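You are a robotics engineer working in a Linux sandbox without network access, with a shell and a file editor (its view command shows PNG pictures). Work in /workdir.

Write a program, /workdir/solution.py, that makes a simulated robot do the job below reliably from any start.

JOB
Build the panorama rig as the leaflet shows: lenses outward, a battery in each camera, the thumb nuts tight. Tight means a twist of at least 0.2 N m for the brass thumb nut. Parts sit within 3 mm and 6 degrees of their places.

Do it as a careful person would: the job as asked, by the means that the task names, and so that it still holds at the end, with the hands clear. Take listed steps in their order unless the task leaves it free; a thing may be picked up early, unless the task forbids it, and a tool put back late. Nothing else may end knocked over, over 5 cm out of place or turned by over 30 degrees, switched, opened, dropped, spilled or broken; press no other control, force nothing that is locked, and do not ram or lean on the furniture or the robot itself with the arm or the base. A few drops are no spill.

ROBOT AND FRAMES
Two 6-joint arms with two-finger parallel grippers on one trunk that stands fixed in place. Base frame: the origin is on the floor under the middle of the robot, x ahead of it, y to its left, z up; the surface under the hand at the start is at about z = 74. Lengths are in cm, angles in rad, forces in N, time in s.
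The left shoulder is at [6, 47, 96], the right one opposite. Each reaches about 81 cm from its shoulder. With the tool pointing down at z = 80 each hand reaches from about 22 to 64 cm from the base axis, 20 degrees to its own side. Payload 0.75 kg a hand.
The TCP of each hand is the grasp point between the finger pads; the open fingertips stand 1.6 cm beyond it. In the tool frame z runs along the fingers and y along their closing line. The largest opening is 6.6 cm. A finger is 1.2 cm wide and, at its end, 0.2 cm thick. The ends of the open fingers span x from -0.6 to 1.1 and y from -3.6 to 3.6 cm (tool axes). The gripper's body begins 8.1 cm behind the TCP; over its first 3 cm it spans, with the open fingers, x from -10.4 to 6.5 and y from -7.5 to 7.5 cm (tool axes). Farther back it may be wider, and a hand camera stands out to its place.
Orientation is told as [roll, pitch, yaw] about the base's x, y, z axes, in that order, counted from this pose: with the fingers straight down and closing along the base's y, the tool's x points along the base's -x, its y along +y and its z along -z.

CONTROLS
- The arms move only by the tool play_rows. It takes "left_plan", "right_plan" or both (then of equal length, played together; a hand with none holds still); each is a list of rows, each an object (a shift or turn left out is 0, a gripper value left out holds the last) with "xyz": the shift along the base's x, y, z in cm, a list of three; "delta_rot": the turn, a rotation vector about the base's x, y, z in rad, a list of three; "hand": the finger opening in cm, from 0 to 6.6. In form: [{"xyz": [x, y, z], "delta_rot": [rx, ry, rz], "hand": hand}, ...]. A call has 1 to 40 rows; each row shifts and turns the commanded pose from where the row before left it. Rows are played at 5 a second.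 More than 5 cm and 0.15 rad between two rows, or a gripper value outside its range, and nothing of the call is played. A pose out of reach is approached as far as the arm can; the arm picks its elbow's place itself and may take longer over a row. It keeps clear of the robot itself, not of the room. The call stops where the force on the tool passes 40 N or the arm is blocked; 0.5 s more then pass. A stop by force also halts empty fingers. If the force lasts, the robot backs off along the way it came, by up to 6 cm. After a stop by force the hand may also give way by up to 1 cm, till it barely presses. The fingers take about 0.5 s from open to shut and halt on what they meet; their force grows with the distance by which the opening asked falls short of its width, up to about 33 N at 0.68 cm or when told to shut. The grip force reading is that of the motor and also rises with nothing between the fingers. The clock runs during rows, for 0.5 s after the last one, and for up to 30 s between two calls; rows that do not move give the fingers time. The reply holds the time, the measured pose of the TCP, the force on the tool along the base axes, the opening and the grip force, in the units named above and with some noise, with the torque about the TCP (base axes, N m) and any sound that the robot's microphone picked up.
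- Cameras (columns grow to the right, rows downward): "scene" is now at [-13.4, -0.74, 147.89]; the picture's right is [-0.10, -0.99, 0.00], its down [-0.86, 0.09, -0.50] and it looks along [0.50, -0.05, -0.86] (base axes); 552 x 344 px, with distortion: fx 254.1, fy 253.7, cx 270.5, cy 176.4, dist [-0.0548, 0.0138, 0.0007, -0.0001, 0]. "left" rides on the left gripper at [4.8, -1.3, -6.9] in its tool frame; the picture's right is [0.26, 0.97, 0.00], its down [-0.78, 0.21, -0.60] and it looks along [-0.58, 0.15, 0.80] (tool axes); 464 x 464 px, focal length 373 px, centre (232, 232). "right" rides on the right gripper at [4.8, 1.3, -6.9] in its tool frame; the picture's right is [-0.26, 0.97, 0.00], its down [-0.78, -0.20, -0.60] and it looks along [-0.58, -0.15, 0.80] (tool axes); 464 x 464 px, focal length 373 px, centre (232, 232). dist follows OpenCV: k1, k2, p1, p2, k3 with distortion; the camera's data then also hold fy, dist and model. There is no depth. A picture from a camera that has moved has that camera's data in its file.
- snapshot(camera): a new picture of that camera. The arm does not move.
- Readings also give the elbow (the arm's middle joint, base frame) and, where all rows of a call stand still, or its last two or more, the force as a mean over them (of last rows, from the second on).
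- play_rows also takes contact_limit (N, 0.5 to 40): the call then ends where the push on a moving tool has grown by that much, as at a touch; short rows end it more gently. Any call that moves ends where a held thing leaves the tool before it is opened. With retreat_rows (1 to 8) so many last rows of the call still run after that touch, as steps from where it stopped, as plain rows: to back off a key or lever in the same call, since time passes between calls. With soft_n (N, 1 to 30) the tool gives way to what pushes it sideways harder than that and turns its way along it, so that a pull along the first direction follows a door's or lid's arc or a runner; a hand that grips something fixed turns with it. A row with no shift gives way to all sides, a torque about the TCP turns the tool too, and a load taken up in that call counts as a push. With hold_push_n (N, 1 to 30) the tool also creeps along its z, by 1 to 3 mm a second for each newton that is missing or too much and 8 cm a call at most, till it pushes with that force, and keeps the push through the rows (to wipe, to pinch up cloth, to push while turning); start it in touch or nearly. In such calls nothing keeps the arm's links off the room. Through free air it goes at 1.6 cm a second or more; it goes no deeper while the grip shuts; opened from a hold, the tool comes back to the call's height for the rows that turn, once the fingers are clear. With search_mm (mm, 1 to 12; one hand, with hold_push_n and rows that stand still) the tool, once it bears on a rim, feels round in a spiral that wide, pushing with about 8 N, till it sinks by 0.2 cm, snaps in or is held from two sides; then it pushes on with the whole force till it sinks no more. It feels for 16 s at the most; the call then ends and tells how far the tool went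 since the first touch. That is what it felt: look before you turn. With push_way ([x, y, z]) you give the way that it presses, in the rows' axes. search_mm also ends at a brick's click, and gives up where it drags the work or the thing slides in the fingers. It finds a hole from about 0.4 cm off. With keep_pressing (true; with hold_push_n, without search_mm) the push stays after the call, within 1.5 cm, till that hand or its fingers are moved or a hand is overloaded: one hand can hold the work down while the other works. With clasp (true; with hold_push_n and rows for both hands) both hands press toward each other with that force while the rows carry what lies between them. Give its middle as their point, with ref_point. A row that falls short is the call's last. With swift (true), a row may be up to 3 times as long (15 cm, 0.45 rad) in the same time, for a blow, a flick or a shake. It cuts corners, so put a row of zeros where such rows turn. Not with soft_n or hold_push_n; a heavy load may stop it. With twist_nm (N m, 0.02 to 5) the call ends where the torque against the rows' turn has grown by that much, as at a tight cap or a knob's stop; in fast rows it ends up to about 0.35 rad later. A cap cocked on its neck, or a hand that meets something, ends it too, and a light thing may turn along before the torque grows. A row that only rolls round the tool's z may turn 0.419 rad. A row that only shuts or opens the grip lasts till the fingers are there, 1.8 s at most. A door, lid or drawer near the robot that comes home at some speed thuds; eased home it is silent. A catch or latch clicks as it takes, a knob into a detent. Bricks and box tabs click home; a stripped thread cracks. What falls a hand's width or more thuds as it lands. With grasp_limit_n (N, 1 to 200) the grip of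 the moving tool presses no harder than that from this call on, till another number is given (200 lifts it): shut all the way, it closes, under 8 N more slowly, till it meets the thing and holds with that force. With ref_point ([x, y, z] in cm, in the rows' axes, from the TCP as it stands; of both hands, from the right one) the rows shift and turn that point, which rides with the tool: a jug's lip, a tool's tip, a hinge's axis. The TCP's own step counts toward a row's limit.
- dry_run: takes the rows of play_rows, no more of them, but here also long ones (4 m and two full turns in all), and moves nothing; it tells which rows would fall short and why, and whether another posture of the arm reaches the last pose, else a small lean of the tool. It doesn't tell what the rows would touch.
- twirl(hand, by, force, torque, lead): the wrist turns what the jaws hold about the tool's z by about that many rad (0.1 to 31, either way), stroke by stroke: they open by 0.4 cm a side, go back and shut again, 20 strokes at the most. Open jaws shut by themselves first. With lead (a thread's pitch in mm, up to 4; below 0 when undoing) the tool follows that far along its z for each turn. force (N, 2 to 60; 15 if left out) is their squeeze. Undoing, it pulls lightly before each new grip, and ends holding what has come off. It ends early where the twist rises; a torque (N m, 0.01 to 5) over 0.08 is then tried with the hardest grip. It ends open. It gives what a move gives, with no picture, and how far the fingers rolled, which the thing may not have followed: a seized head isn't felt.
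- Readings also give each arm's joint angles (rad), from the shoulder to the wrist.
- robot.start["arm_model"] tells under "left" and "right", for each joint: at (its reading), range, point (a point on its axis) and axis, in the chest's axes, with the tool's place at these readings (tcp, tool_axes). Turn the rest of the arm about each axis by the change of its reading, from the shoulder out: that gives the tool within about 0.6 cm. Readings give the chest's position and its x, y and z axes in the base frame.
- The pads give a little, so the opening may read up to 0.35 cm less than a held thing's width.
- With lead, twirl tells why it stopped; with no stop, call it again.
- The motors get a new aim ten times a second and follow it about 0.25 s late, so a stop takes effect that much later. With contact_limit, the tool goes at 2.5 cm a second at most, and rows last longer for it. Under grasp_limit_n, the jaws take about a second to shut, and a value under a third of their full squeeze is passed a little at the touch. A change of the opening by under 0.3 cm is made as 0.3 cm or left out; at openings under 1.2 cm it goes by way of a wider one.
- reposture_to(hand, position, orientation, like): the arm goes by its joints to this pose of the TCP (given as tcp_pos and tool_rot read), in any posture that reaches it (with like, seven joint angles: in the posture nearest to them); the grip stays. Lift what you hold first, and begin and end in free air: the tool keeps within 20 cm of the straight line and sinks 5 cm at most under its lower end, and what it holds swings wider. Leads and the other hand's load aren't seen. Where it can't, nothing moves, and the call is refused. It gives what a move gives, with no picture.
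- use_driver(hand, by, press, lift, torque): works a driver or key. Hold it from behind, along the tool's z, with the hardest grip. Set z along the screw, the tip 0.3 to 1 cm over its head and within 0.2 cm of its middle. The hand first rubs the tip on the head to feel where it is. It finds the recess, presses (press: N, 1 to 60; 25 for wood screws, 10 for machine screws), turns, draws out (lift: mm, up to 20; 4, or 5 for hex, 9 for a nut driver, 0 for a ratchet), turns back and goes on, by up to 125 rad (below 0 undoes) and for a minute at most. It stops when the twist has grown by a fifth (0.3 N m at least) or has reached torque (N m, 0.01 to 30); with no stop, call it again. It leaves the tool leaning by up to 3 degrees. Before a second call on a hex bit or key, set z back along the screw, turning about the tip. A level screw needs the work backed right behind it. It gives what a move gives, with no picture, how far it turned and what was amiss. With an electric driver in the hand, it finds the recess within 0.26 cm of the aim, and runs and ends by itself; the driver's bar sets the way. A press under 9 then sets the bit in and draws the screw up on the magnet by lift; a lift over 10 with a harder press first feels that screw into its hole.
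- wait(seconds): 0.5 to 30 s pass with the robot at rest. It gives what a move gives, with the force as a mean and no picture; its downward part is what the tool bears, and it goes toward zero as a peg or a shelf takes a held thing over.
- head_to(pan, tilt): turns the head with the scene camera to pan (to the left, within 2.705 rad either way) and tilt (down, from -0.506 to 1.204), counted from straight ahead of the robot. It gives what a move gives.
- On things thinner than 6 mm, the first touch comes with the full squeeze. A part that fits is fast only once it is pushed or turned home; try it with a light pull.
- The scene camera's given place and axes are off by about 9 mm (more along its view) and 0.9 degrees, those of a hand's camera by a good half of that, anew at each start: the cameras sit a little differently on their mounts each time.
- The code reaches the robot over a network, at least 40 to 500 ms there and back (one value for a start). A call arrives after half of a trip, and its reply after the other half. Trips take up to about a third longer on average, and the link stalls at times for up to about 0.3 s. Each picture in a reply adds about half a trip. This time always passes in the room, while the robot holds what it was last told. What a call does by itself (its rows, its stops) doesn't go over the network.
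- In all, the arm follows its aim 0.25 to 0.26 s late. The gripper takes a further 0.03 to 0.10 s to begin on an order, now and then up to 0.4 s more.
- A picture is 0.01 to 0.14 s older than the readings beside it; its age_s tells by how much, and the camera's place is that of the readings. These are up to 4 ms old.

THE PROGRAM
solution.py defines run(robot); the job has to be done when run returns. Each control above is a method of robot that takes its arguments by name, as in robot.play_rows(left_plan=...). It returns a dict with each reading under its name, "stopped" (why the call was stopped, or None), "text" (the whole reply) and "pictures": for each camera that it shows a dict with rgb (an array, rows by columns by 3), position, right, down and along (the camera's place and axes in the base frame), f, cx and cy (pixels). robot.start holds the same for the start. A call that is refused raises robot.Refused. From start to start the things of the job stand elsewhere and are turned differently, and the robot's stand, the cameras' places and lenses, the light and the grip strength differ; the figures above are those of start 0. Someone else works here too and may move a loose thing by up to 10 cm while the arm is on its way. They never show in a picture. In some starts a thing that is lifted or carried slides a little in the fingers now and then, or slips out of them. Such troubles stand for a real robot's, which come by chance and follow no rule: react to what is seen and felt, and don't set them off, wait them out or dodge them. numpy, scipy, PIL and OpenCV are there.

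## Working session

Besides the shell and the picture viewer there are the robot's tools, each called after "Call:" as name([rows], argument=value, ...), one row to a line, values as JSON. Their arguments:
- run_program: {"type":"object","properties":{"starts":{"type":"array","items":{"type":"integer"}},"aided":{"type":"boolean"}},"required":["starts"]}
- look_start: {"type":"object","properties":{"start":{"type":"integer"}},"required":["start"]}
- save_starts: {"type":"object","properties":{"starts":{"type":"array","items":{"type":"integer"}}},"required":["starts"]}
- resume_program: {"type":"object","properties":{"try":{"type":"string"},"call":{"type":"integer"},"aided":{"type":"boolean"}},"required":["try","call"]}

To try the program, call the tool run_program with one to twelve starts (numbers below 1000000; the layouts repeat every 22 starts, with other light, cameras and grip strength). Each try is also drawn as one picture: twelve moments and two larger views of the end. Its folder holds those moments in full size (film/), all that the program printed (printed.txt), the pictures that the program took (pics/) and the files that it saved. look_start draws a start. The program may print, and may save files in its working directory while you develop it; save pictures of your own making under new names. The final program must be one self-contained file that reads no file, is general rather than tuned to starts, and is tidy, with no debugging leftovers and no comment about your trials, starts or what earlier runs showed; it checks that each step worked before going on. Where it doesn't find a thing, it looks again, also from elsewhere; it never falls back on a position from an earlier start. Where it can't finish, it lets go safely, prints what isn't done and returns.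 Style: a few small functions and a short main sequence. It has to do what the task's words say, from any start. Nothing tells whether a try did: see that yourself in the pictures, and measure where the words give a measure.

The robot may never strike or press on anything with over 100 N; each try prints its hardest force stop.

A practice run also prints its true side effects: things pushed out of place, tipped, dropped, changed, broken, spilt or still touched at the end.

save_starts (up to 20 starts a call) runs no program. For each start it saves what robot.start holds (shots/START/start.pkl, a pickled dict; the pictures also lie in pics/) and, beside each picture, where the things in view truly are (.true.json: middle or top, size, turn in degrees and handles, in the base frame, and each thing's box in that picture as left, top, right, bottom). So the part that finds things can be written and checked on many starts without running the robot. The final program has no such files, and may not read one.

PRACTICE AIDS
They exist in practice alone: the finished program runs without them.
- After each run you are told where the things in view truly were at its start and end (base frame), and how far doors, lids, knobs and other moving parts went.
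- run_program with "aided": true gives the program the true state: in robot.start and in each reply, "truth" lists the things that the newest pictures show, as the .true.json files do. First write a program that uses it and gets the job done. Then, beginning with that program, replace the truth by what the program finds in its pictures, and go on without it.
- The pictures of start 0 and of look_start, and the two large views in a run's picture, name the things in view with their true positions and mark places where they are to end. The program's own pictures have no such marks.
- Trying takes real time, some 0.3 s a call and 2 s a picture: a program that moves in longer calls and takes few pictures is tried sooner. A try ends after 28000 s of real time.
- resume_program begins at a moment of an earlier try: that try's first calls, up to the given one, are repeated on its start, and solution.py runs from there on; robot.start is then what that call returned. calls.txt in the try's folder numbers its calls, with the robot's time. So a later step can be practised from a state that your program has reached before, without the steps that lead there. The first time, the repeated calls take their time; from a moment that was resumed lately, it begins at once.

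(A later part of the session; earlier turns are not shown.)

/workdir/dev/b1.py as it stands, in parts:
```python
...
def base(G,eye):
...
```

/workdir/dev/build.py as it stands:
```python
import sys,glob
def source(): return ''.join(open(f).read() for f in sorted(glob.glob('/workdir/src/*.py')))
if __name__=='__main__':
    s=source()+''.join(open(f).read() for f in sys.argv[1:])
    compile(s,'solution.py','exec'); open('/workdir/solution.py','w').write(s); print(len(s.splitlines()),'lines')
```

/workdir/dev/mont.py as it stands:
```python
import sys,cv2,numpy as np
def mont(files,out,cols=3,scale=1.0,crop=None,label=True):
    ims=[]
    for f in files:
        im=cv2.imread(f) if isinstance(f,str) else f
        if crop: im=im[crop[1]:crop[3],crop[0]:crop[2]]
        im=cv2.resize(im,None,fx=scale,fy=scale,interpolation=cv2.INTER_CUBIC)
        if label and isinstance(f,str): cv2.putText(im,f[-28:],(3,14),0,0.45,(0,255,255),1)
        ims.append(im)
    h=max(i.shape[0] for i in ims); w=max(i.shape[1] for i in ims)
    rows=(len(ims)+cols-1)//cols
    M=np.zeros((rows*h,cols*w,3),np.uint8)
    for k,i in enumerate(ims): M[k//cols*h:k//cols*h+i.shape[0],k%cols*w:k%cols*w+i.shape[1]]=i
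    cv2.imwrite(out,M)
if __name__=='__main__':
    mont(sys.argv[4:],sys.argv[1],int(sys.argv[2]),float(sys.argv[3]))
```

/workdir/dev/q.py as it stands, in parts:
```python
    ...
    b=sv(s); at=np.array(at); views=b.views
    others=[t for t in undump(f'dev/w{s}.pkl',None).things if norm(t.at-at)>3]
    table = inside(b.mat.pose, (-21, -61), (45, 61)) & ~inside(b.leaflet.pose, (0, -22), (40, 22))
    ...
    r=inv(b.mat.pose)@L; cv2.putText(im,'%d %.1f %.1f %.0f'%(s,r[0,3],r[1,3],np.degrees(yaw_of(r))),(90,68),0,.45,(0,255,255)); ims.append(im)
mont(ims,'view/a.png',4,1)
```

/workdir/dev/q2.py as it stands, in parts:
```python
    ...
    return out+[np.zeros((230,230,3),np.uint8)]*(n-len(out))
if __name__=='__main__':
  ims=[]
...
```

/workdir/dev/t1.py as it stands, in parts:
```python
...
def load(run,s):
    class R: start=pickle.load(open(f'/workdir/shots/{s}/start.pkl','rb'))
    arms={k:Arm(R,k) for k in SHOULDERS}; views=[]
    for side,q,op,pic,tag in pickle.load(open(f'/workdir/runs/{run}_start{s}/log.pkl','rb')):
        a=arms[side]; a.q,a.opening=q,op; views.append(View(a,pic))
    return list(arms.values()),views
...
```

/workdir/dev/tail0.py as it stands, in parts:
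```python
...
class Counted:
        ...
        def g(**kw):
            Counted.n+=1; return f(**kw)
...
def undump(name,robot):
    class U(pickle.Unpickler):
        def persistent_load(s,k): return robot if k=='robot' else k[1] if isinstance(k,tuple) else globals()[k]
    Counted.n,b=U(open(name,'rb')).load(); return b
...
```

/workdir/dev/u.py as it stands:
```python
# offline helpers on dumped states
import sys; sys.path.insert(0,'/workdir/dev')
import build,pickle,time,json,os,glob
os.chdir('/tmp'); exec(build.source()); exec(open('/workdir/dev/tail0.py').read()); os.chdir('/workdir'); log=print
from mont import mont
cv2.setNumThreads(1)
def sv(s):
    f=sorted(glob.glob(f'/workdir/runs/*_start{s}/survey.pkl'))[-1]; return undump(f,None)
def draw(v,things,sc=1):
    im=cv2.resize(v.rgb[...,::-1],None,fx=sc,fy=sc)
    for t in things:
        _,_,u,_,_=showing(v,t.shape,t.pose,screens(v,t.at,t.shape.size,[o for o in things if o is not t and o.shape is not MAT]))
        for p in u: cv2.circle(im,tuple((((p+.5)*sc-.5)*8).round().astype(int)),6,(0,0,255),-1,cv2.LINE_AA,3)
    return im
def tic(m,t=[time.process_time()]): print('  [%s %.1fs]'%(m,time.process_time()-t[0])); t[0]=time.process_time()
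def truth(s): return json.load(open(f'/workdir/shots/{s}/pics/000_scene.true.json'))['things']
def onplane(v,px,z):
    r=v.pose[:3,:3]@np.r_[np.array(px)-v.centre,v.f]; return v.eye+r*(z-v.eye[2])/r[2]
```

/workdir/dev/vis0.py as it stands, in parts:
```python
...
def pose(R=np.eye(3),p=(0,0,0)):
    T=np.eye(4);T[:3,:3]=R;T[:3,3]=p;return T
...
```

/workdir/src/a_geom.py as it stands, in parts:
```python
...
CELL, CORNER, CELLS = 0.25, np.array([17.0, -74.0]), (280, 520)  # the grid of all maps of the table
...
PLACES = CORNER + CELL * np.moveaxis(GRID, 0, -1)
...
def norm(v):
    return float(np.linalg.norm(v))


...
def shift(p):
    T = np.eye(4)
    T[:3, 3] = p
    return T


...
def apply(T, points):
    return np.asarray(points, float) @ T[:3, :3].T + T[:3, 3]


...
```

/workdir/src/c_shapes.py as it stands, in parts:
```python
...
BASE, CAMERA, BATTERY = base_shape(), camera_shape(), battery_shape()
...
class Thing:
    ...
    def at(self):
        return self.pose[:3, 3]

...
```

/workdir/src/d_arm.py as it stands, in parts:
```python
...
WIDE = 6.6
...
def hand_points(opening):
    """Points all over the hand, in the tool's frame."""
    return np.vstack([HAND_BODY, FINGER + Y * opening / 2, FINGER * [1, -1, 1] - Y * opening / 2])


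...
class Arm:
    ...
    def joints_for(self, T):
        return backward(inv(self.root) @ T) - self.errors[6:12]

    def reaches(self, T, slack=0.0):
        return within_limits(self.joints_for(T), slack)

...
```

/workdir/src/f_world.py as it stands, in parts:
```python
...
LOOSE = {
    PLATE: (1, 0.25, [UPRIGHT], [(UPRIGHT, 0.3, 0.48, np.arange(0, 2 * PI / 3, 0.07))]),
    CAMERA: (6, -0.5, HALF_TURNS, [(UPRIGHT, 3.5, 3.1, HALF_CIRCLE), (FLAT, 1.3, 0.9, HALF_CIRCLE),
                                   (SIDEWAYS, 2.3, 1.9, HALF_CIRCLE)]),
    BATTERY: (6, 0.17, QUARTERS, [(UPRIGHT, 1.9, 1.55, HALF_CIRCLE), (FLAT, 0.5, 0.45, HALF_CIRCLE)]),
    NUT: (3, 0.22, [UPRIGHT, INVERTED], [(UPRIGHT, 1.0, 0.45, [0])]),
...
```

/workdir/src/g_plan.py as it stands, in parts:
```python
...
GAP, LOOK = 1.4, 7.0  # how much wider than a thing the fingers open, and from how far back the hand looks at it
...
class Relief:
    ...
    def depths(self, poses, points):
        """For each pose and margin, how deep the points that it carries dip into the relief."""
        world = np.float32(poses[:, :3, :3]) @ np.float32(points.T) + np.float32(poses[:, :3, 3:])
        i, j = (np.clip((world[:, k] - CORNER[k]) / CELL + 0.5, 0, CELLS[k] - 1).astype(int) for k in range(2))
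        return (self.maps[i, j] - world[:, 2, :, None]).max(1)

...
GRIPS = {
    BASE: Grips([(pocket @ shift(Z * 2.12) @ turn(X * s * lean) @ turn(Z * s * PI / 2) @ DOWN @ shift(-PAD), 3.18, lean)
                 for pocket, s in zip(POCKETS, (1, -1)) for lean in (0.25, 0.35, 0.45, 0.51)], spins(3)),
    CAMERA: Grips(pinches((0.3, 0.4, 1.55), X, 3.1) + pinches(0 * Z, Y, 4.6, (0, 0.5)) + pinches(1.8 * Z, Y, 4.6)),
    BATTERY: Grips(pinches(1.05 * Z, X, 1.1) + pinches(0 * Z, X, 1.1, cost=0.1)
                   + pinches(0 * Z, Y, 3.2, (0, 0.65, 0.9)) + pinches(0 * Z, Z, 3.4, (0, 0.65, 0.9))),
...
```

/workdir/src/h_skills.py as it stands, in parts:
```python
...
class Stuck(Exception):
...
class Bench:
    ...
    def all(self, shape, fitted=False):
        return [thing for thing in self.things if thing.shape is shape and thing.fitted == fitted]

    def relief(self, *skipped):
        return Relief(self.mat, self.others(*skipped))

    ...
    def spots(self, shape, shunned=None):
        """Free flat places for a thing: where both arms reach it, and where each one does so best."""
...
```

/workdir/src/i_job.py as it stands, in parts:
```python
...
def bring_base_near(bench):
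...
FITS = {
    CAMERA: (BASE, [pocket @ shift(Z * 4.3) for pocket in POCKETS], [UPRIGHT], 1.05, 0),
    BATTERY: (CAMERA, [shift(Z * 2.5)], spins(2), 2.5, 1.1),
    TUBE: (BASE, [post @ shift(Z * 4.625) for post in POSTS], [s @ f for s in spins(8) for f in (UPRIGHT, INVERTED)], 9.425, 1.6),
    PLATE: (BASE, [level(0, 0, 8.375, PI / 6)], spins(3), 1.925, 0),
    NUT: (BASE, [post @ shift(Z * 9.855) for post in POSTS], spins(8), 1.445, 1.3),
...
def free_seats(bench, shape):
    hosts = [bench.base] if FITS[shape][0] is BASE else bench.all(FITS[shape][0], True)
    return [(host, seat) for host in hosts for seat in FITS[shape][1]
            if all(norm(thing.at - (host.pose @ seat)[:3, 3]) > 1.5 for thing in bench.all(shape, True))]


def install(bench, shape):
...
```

View /workdir/start0/pics/000_scene.png

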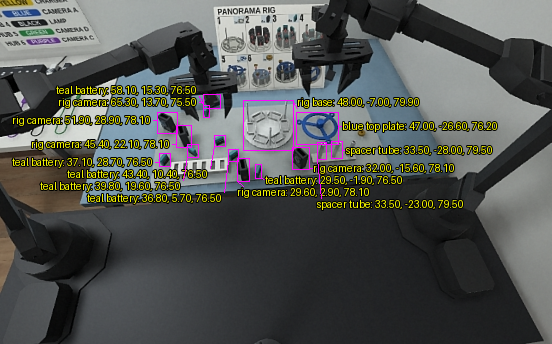

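```bash
cd /workdir && ls dev/w*.pkl | tr '\n' ' '; cat > dev/p1.py <<'EOF'
from u import *
import u
def mock(s,verbose=False):
    b=undump(f'dev/w{s}.pkl',None); legs=[]
    u.log=print if verbose else (lambda *a:0); u.mark_state=lambda b:0
    def pick(arm,thing,grip):
        arm.load=thing; T=thing.pose@GRIPS[thing.shape].poses[grip]; legs.append('%s%s%.0f'%(thing.shape.name[:3],arm.side[0].upper(),np.degrees(np.arccos(-T[2,2])))); return True
    def put(arm,pose): arm.load.pose=pose; arm.load=None; legs[-1]+='>'
    def ins(bench,arm,host,seat): arm.load.pose=host.pose@seat; arm.load.fitted=True; arm.load=None
    def search(p): raise Stuck('missing')
    b.pick,b.put,u.insert,b.search=pick,put,ins,search
    t0=time.process_time()
    try: bring_base_near(b)
    except Stuck as e: print(s,'STUCK',e)
    for sh in FITS:
        try: install(b,sh)
        except Stuck as e:
            print(s,'STUCK',e,[(t.at.round(1).tolist(),round(np.degrees(np.arccos(t.pose[2,2])))) for t in b.all(sh)])
            for t,(h,seat) in zip(b.all(sh),free_seats(b,sh)): t.pose=h.pose@seat; t.fitted=True
    print(s,'%.0fs'%(time.process_time()-t0),len(legs),'base',b.base.at[:2],'%.0f'%norm((b.base.at-b.right.shoulder)[:2]),' '.join(legs),flush=True)
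    return b
if __name__=='__main__':
    for s in sys.argv[1:]: mock(s)
EOF
(python3 dev/p1.py 0 1 2 3 4 5 6 7 8 9 > /tmp/a.txt 2>&1 &  python3 dev/p1.py 10 11 12 13 14 15 16 17 18 19 > /tmp/b.txt 2>&1; wait); cat /tmp/a.txt /tmp/b.txt
```

```text
dev/w0.pkl dev/w1.pkl dev/w10.pkl dev/w11.pkl dev/w12.pkl dev/w13.pkl dev/w14.pkl dev/w15.pkl dev/w16.pkl dev/w17.pkl dev/w18.pkl dev/w19.pkl dev/w2.pkl dev/w3.pkl dev/w4.pkl dev/w5.pkl dev/w6.pkl dev/w7.pkl dev/w8.pkl dev/w9.pkl 0 STUCK no way was found to take the camera [([66.0, 13.4, 75.8], 82)]
0 25s 28 base [ 48.75 -30.  ] 46 plaR0> basR14> camR0 camR0 camL15> camR0 camL15> camR0 camL15> camR0 batR1 batL0> batR0 batL1> batR0 batL1> batR0 batL1> batR0 batL15> batR0 tubR0 tubR0 tubR0 plaR0 nutR1 nutR1 nutR15
1 30s 31 base [ 48.25 -31.75] 45 plaR0> basR14> camR0 camR0 camL0> camR0 camL0> camR0 camL0> camR0 camL10> camR0 batL0> batR0 batL0> batR0 batL0> batR0 batL0> batR0 batL15> batR0 batL15> batR0 tubR0 tubR0 tubR0 plaR0 nutR1 nutR1 nutR15
2 STUCK no way was found to take the camera [([65.7, 7.5, 78.1], 0)]
2 26s 30 base [ 51.25 -30.5 ] 48 basR14> camL30> camR0 camL30> camR0 camL30> camR0 camL30> camR0 camL30> camR0 batR1 batL0> batR0 batL0> batR0 batL0> batR0 batL15> batR0 batL45> batL45> batR0 tubR0 tubR0 tubR0 plaR0 nutR0 nutR1 nutR15
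3 27s 35 base [ 53.5  -32.75] 50 plaR0> nutR2> basR20> camR15 camL30> camR0 camL30> camR0 camL30> camR0 camL30> camR0 camL30> camR0 batL29> batR0 batL30> batR0 batL30> batR0 batL30> batR0 batL45> batL45> batR0 batL44> batL45> batR0 tubR0 tubR0 tubR0 plaR0 nutR0 nutR2 nutR45
4 25s 31 base [ 51.   -32.75] 47 plaR0> basR14> camR0 camL30> camR0 camL30> camR0 camL30> camR0 camL30> camR0 camL30> camR0 batR0 batR18 batL1> batR0 batL30> batR0 batL44> batR0 batL31> batR0 tubR0 tubR0 tubR0 plaR0 nutR2 nutR16 nutR24> nutR0
5 26s 32 base [ 50.75 -31.  ] 48 plaR0> basR14> camL0> camR0 camL12> camR0 camL0> camR0 camL3> camR0 camL15> camR0 camL15> camR0 batR0 batL1> batR0 batL1> batR0 batL1> batR0 batL15> batR0 batL30> batR0 tubR0 tubR0 tubR0 plaR0 nutR1 nutR2 nutR16
6 26s 33 base [ 51.  -32.5] 47 plaR0> nutR1> basR29> camR15 camL45> camR0 camL45> camR0 camL45> camR0 camL45> camR0 camL29> camL45> camR0 batR0 batR1 batL0> batR0 batL0> batR0 batL0> batR0 batL15> batR0 tubR0 tubR0 tubR0 plaR0 nutR0 nutR16 nutR30> nutR0
7 STUCK no way was found to take the camera [([62.0, 5.1, 78.1], 0)]
7 24s 28 base [ 52.25 -37.5 ] 47 plaR0> basR14> camL15> camR0 camL15> camR0 camL15> camR0 camL15> camR0 camL32> camR0 batR0 batR1 batR15 batL14> batR0 batL15> batR0 batL14> batR0 tubR0 tubR0 tubR0 plaR0 nutR1 nutR2 nutR16
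8 26s 32 base [ 52.   -30.25] 49 plaR0> nutR0> basR20> camL45> camR0 camL45> camR0 camL45> camR0 camL45> camR0 camL45> camR0 camL30> camR15 batR0 batR1 batL1> batR0 batL0> batR0 batL15> batR0 batL45> batR0 tubR0 tubR0 tubR0 plaR0 nutR0 nutR1 nutR16
9 STUCK no way was found to take the camera [([54.4, 29.6, 77.9], 16), ([58.8, 8.3, 78.1], 0), ([69.0, 11.9, 75.3], 90), ([63.3, 27.8, 78.2], 0), ([58.0, 20.8, 78.2], 0), ([51.0, 17.6, 78.2], 0)]
9 23s 22 base [ 41. -15.] 47 basR14> batL0> batR0 batL5> batR0 batL15> batR0 batL1> batR0 batL1> batR0 batL45> batL30> batR0 tubR0 tubR0 tubR0 plaR0 nutR1 nutR27 nutR27> nutR0
10 29s 32 base [ 47.5  -28.75] 45 plaR0> basR14> camR0 camL0> camR0 camL0> camR0 camL0> camR0 camL0> camR0 camL30> camR0 batL0> batR0 batL1> batR0 batL1> batR0 batL1> batR0 batL2> batR0 batL1> batR0 tubR0 tubR0 tubR0 plaR0 nutR1 nutR2 nutR15
11 28s 33 base [ 52.   -32.25] 48 plaR0> nutR1> basR20> camR0 camL30> camR0 camL30> camR0 camL30> camR0 camL41> camR0 camL45> camR0 batR15 batL14> batR0 batL1> batR0 batL30> batR0 batL45> batR0 batL29> batL45> batR0 tubR0 tubR0 tubR0 plaR0 nutR0 nutR41 nutR14
12 STUCK no way was found to take the camera [([76.6, -25.6, 78.3], 21)]
12 STUCK no way was found to take the nut [([62.9, -38.6, 75.7], 2)]
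12 25s 29 base [ 51.5  -34.25] 47 plaR0> nutR1> basR20> camL45> camR0 camL45> camR0 camL45> camR0 camL45> camR0 camL45> camR0 batR0 batR17 batL30> batR0 batL30> batR0 batL45> batR0 batL30> batR0 tubR0 tubR0 tubR0 plaR0 nutR0 nutR2
13 28s 36 base [ 50.75 -31.75] 47 plaR0> nutR1> basR20> camL17> camR0 camL30> camR0 camL30> camR0 camL30> camR0 camL30> camR0 camL30> camR0 batL15> batR0 batL15> batR0 batL15> batR0 batL12> batR0 batL0> batL45> batR0 batL1> batL45> batR0 tubR0 tubR0 tubR0 plaR0 nutR0 nutR1 nutR1
14 STUCK no way was found to take the camera [([29.8, 36.5, 75.7], 89)]
14 STUCK no way was found to take the battery [([63.8, 18.1, 74.5], 92)]
14 24s 25 base [ 48.25 -31.75] 45 plaR0> basR14> camR0 camL0> camR0 camL13> camR0 camL0> camR0 camL15> camR0 batR1 batR1 batR1 batL1> batR0 batL1> batR0 tubR0 tubR0 tubR0 plaR0 nutR1 nutR1 nutR16
15 STUCK missing []
15 23s 26 base [ 46.25 -22.5 ] 47 basR14> camR0 camR0 camL0> camR0 camL0> camR0 camL0> camR0 camL13> camR0 batR1 batR1 batL1> batR0 batL1> batR0 batL45> batR0 tubR0 tubR0 tubR0 plaR0 nutR1 nutR1 nutR2
16 STUCK no way was found to take the camera [([76.1, 21.8, 77.2], 0)]
16 26s 33 base [ 51.25 -33.5 ] 47 plaR1> nutR1> nutR2> basR20> camL45> camR0 camL33> camR0 camL45> camR0 camL45> camR0 camL45> camR0 batR30> batR0 batL44> batR0 batL45> batR0 batL45> batR0 batL45> batR0 batL45> batR0 tubR0 tubR0 tubR0 plaR0 nutR0 nutR0 nutR1
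17 27s 32 base [ 52.25 -32.  ] 49 plaR0> nutR1> basR20> camL30> camR0 camL30> camR0 camL30> camR0 camL30> camR0 camL30> camR0 camL45> camR0 batR0 batR20 batL1> batR0 batL16> batR0 batL15> batR0 batL0> batR0 tubR0 tubR0 tubR0 plaR0 nutR0 nutR1 nutR37
18 28s 31 base [ 49.  -29.5] 46 plaR0> basR14> camR16 camR15 camL0> camR0 camL0> camR0 camL0> camR0 camL16> camL45> camR0 batR1 batL0> batR0 batL1> batR0 batL1> batR0 batL15> batR0 batL16> batR0 tubR0 tubR0 tubR0 plaR0 nutR1 nutR1 nutR15
19 STUCK no way was found to take the battery [([63.4, 11.0, 74.9], 101)]
19 27s 29 base [ 49.25 -28.25] 47 plaR1> basR14> camR0 camL0> camR0 camL0> camR0 camL0> camR0 camL0> camR0 camL0> camR0 batR0 batL0> batR0 batL2> batR0 batL0> batR0 batL15> batR0 tubR0 tubR0 tubR0 plaR0 nutR0 nutR1 nutR16
```

```bash
cd /workdir && cat > dev/p2.py <<'EOF'
from u import *
def top(b,sc=2):
    r=b.relief(); im=np.full(CELLS+(3,),90,np.uint8); im[r.floor>74.4]=150
    for a in b.arms:
        d=np.linalg.norm(PLACES-a.shoulder[:2],axis=-1)
        for R in(50,60,70): im[np.abs(d-R)<.13]=(0,160,0) if a is b.left else (160,0,0)
    im[r.tops>90]=30
    col={'camera':(0,0,0),'battery':(200,200,0),'nut':(0,200,255),'plate':(255,0,0),'leaflet':(255,255,255)}
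    for t in b.things:
        for box in apply(t.pose,t.shape.corners):
            c=col.get(t.shape.name,(220,220,220))
            if t.shape is CAMERA and t.pose[2,2]<.9: c=(0,0,200)
            cv2.fillConvexPoly(im,cv2.convexHull(np.int32((box[:,1::-1]-CORNER[::-1])/CELL*8)),c,shift=3)
    return np.ascontiguousarray(im[::-1,::-1])
if __name__=='__main__':
    ims=[]
    for s in sys.argv[1:]:
        im=top(undump(f'dev/w{s}.pkl',None)); cv2.putText(im,s,(5,25),0,.8,(0,255,255),2); ims.append(im)
    mont(ims,'view/a.png',3,1)
EOF
python3 dev/p2.py 0 2 7 9 12 14 16 19 3 4 6 11
```

```text
(no output)
```

View /workdir/view/a.png

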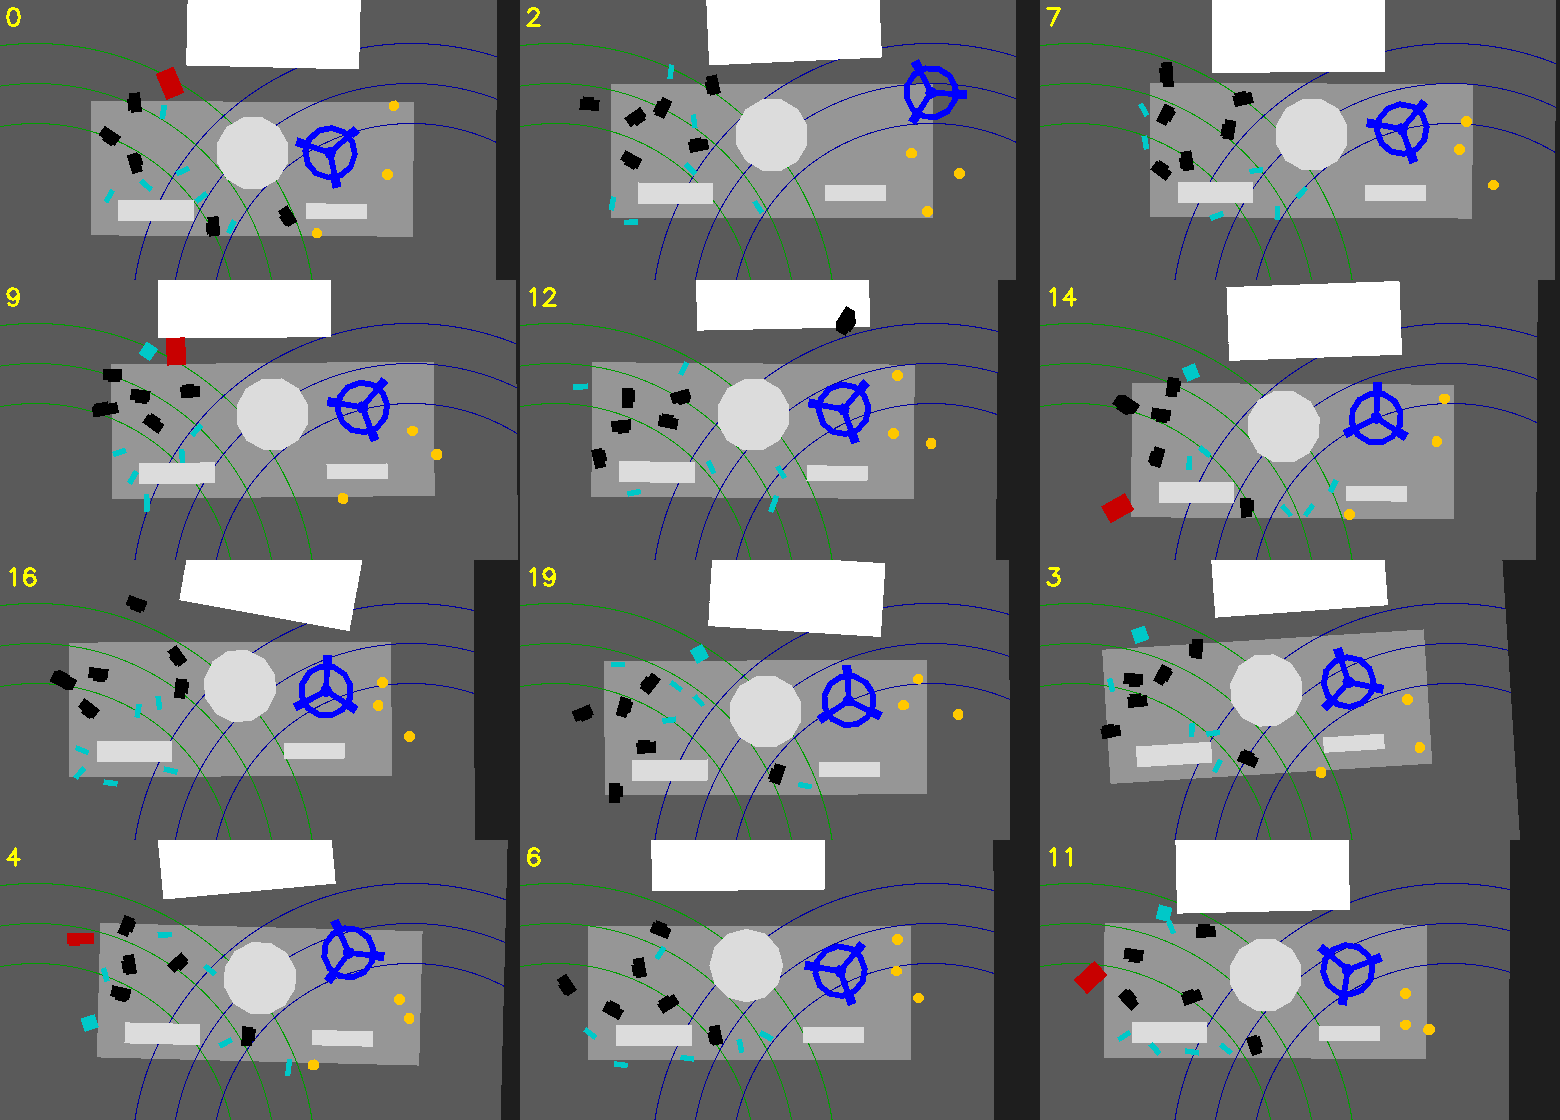

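```bash
cd /workdir && cat > dev/p3.py <<'EOF'
from u import *
st=pickle.load(open('shots/0/start.pkl','rb'))
for j in st['arm_model']['left']['joints'] if 'joints' in st['arm_model']['left'] else []: print(j)
for s,at in((0,(66,13)),(2,(66,7.5)),(7,(62,5)),(9,(69,12)),(12,(63,-38.6)),(14,(30,36.5)),(14,(64,18)),(16,(76,22)),(19,(63,11))):
    b=undump(f'dev/w{s}.pkl',None); t=min((t for t in b.things if t.shape in LOOSE),key=lambda t:norm(t.at[:2]-at))
    b.things=[o for o in b.things if o is t or o.shape not in LOOSE and o.shape is not BASE]
    a=min(b.arms,key=lambda a:norm(a.shoulder-t.at)); g=GRIPS[t.shape]; tools=t.pose@g.poses; leans=np.arccos(-tools[:,2,2].clip(-1,1)); r=b.relief(t)
    ok=leans<1.25; r1=a.reaches(tools,.02); r2=a.reaches(tools@shift(-Z*LOOK),-.08)
    print(s,t.shape.name,t.at,'d %.1f'%norm((t.at-a.shoulder)[:2]),'up',t.pose[2,:3],ok.sum(),(ok&r1).sum(),(ok&r1&r2).sum())
    rows=[(r.depths(tools[k:k+1],hand_points(min(g.widths[k]+GAP,WIDE)))[0,0],g.widths[k],np.degrees(leans[k]),r2[k]) for k in np.flatnonzero(ok&r1)]
    print('    ',np.array(sorted(rows)[:6]).round(2).tolist())
    if not rows:
        q=a.joints_for(tools[ok]); k=np.argsort(np.maximum(.58-q[:,2],q[:,1]-1.12))[:3]; print(q[k],np.degrees(leans[ok][k]))
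EOF
python3 dev/p3.py
```

```text
0 camera [66.04 13.36 75.75] d 68.8 up [-0.99  0.    0.15] 60 0 0
     []
[[-0.73  1.37  0.47  0.98  1.09  1.63]
 [-0.73  1.38  0.44  0.97  1.09 -1.49]
 [-0.73  1.41  0.41  0.97  1.1   1.65]] [53.37 53.37 53.37]
2 camera [65.65  7.55 78.09] d 71.5 up [0. 0. 1.] 72 0 0
     []
[[-0.38  1.35  0.46 -1.08  0.94 -1.66]
 [-0.39  1.35  0.42 -1.06  0.95  1.44]
 [-0.37  1.36  0.48 -1.1   0.93 -1.62]] [59.84 59.84 59.84]
7 camera [62.    5.11 78.07] d 69.9 up [-0.  0.  1.] 72 0 0
     []
[[-0.41  1.17  0.81 -1.28  0.83  1.69]
 [-0.41  1.17  0.83 -1.3   0.83 -1.42]
 [-0.45  1.2   0.61 -0.81  0.93 -1.88]] [59.95 59.95 44.95]
9 camera [69.03 11.88 75.26] d 72.2 up [ 1. -0. -0.] 54 0 0
     []
[[-0.67  1.28  0.73  1.28  0.67 -1.6 ]
 [-0.68  1.28  0.75  1.31  0.66  1.51]
 [-0.67  1.31  0.68  1.26  0.67 -1.56]] [59.8 59.8 59.8]
12 nut [ 62.95 -38.56  75.69] d 57.6 up [-0.03  0.01  1.  ] 288 116 116
     [[-0.45, 2.6, 2.07, 1.0], [-0.42, 2.6, 2.07, 1.0], [-0.42, 2.6, 2.07, 1.0], [-0.41, 2.6, 2.07, 1.0], [-0.4, 2.6, 2.07, 1.0], [-0.4, 2.6, 2.07, 1.0]]
14 camera [29.81 36.49 75.74] d 26.0 up [-1.    0.01  0.01] 54 30 30
     [[-1.15, 4.6, 0.77, 1.0], [-1.15, 4.6, 0.77, 1.0], [-1.05, 4.6, 15.69, 1.0], [-1.03, 4.6, 15.69, 1.0], [-0.99, 4.6, 30.69, 1.0], [-0.96, 4.6, 30.69, 1.0]]
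14 battery [63.78 18.13 74.55] d 64.6 up [-1.    0.   -0.03] 108 14 14
     [[0.29, 3.4, 29.95, 1.0], [0.31, 3.4, 29.95, 1.0], [0.49, 3.4, 44.94, 1.0], [0.51, 3.4, 29.95, 1.0], [0.67, 3.4, 44.94, 1.0], [0.93, 3.4, 44.94, 1.0]]
16 camera [76.07 21.76 77.25] d 74.5 up [ 0. -0.  1.] 72 0 0
     []
[[-0.34  1.15  0.9  -0.48  0.07 -2.67]
 [-0.34  1.15  0.87 -0.34  0.1   0.33]
 [-0.34  1.17  0.92 -1.14  0.05 -2.01]] [59.86 59.86 59.86]
19 battery [63.42 10.97 74.95] d 67.8 up [-0.98  0.03 -0.2 ] 114 0 0
     []
[[-0.37  1.12  1.07 -1.46  0.66  1.68]
 [-0.36  1.12  1.09 -1.48  0.66 -1.43]
 [-0.37  1.13  1.06 -1.45  0.65  1.67]] [59.15 59.15 59.15]
```

```bash
cd /workdir && python3 -c "
import pickle
st=pickle.load(open('shots/0/start.pkl','rb'))
import pprint; pprint.pprint(st['arm_model']['left'],width=200)
print(st['text'][:1500])"
```

```text
{'at': [0.92782, 0.39898, 0.0, 1.24355, 0.0, 1.52332, 0.92345],
 'axis': [[0.0, 0.0, -1.0], [0.8004, 0.5995, 0.0], [0.0, 0.0, 0.0], [0.8004, 0.5995, 0.0], [-0.598, 0.7983, 0.0716], [0.8004, 0.5995, 0.0001], [0.0144, -0.0194, 0.9997]],
 'point': [[6.0, 47.0, -4.8], [6.0, 47.0, 0.0], [6.0, 47.0, 0.0], [16.28, 33.28, 25.33], [28.24, 17.31, 23.9], [34.22, 9.33, 23.18], [34.07, 9.53, 12.71]],
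 'range': [[-3.05433, 3.05433], [-1.81514, 1.22173], [0.0, 0.0], [0.03491, 3.10669], [-3.05433, 3.05433], [-1.8326, 2.19911], [-3.05433, 3.05433]],
 'slides': [False, False, False, False, False, False, False],
 'tcp': [33.94, 9.72, 3.21],
 'tool_axes': [[-0.9999, 0.0035, 0.0137], [0.0038, 0.9998, 0.0193], [-0.0136, 0.0194, -0.9997]]}
time: 0.0
left_tcp_pos: [33.94, 9.73, 99.2]
left_tool_rot: [0.019, 0.014, -0.003]
left_ft_force: [-0.4, 0.7, -0.4]
left_torque: [-0.05, -0.02, 0.03]
left_opening: 6.61
left_grip_force: 0.1
left_joint angles: [0.929, 0.4, 0.0, 1.243, 0.0, 1.524, 0.923]
left_elbow: [16.3, 33.3, 121.29]
right_tcp_pos: [30.25, -18.26, 108.16]
right_tool_rot: [-0.014, 0.012, 0.004]
right_ft_force: [0.3, -0.7, -0.4]
right_torque: [0.02, -0.03, 0.02]
right_opening: 6.61
right_grip_force: 0.1
right_joint angles: [0.869, 0.072, 0.0, 1.412, 0.0, 1.677, 0.864]
right_elbow: [11.2, -40.82, 125.49]
chest position: [-0.01, -0.0, 95.99]
chest axes: [[1.0, 0.0, 0.0], [0.0, 1.0, 0.0], [0.0, 0.0, 1.0]]
head pan, tilt: [-0.101, 1.042]
```

```bash
cd /workdir && cat > dev/p4.py <<'EOF'
from p1 import *
from p2 import top
ims=[]
for s in sys.argv[1:]:
    b=undump(f'dev/w{s}.pkl',None); u.log=lambda *a:0
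    def pick(arm,thing,grip): arm.load=thing; return True
    def put(arm,pose): arm.load.pose=pose; arm.load=None
    b.pick,b.put=pick,put; bring_base_near(b)
    im=top(b); sp=b.spots(CAMERA); print(s,[(p.round(0).tolist(),[round(norm((p-a.shoulder)[:2])) for a in b.arms]) for p in sp])
    for p in sp: c=((p[:2]-CORNER)/CELL).astype(int); cv2.circle(im,(int(CELLS[1]-1-c[1]),int(CELLS[0]-1-c[0])),5,(255,0,255),-1)
    cv2.putText(im,s,(5,25),0,.8,(0,255,255),2); ims.append(im)
mont(ims,'view/a.png',3,1)
EOF
python3 dev/p4.py 9 14 2 3 6 8 12 16 17; grep -h "refit\|hold" runs/016_start1/log.txt runs/017_start1/log.txt | awk '{print $2,$3,$4}' | sort | awk '{k=$1" "$2; a[k]=a[k]" "$3} END{for(k in a) print k,a[k]}'
```

```text
9 [([54.0, -20.0, 75.0], [83, 55]), ([48.0, -62.0, 74.0], [117, 45]), ([54.0, 40.0, 74.0], [48, 100])]
14 [([38.0, -2.0, 75.0], [59, 55]), ([49.0, -60.0, 74.0], [116, 45]), ([54.0, 46.0, 74.0], [48, 104])]
2 [([44.0, -7.0, 75.0], [66, 55]), ([36.0, -13.0, 75.0], [67, 45]), ([53.0, 46.0, 74.0], [47, 104])]
3 [([44.0, -8.0, 75.0], [67, 55]), ([58.0, -50.0, 74.0], [109, 52]), ([54.0, 47.0, 74.0], [48, 106])]
6 [([46.0, -9.0, 75.0], [69, 55]), ([48.0, -16.0, 75.0], [75, 53]), ([54.0, 35.0, 75.0], [49, 95])]
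8 [([46.0, -9.0, 75.0], [69, 55]), ([49.0, -13.0, 75.0], [74, 55]), ([54.0, 47.0, 74.0], [48, 106])]
12 [([48.0, -12.0, 75.0], [72, 55]), ([52.0, -55.0, 74.0], [112, 46]), ([54.0, 49.0, 74.0], [48, 107])]
16 [([47.0, -10.0, 75.0], [71, 55]), ([49.0, -16.0, 75.0], [77, 53]), ([54.0, 51.0, 74.0], [48, 109])]
17 [([42.0, -6.0, 75.0], [64, 55]), ([50.0, -15.0, 75.0], [76, 54]), ([54.0, 52.0, 74.0], [48, 110])]
refit camera  0.50 0.73 0.73 0.73 0.74 0.78 0.79 0.80 0.80 0.80 0.80 0.81 0.81 0.81 0.82 0.82 0.82 0.83 0.84 0.88 0.88 0.88 0.89 0.90 0.90 0.91
hold base  0.78
refit battery  0.69 0.77 0.77 0.77 0.78 0.78 0.78 0.81 0.82 0.82 0.83 0.85 0.85 0.85 0.86 0.86 0.86 0.86 0.87 0.88 0.88 0.89 0.90 0.91
hold plate  0.84 0.85
hold battery  0.58 0.58 0.59 0.61 0.64 0.65 0.72 0.72 0.72 0.72 0.74 0.75
hold tube  0.71 0.71 0.71
hold nut  0.64
refit plate  0.76 0.81 0.83 0.90
refit base  0.50 0.55 0.60 0.62 0.67 0.75 0.76 0.78 0.86 0.89 0.89 0.90 0.92
refit tube  0.65 0.65 0.71 0.74 0.80 0.80
hold camera  0.79 0.80 0.81 0.81 0.81 0.83 0.84 0.84 0.85 0.86
refit nut  0.77
```

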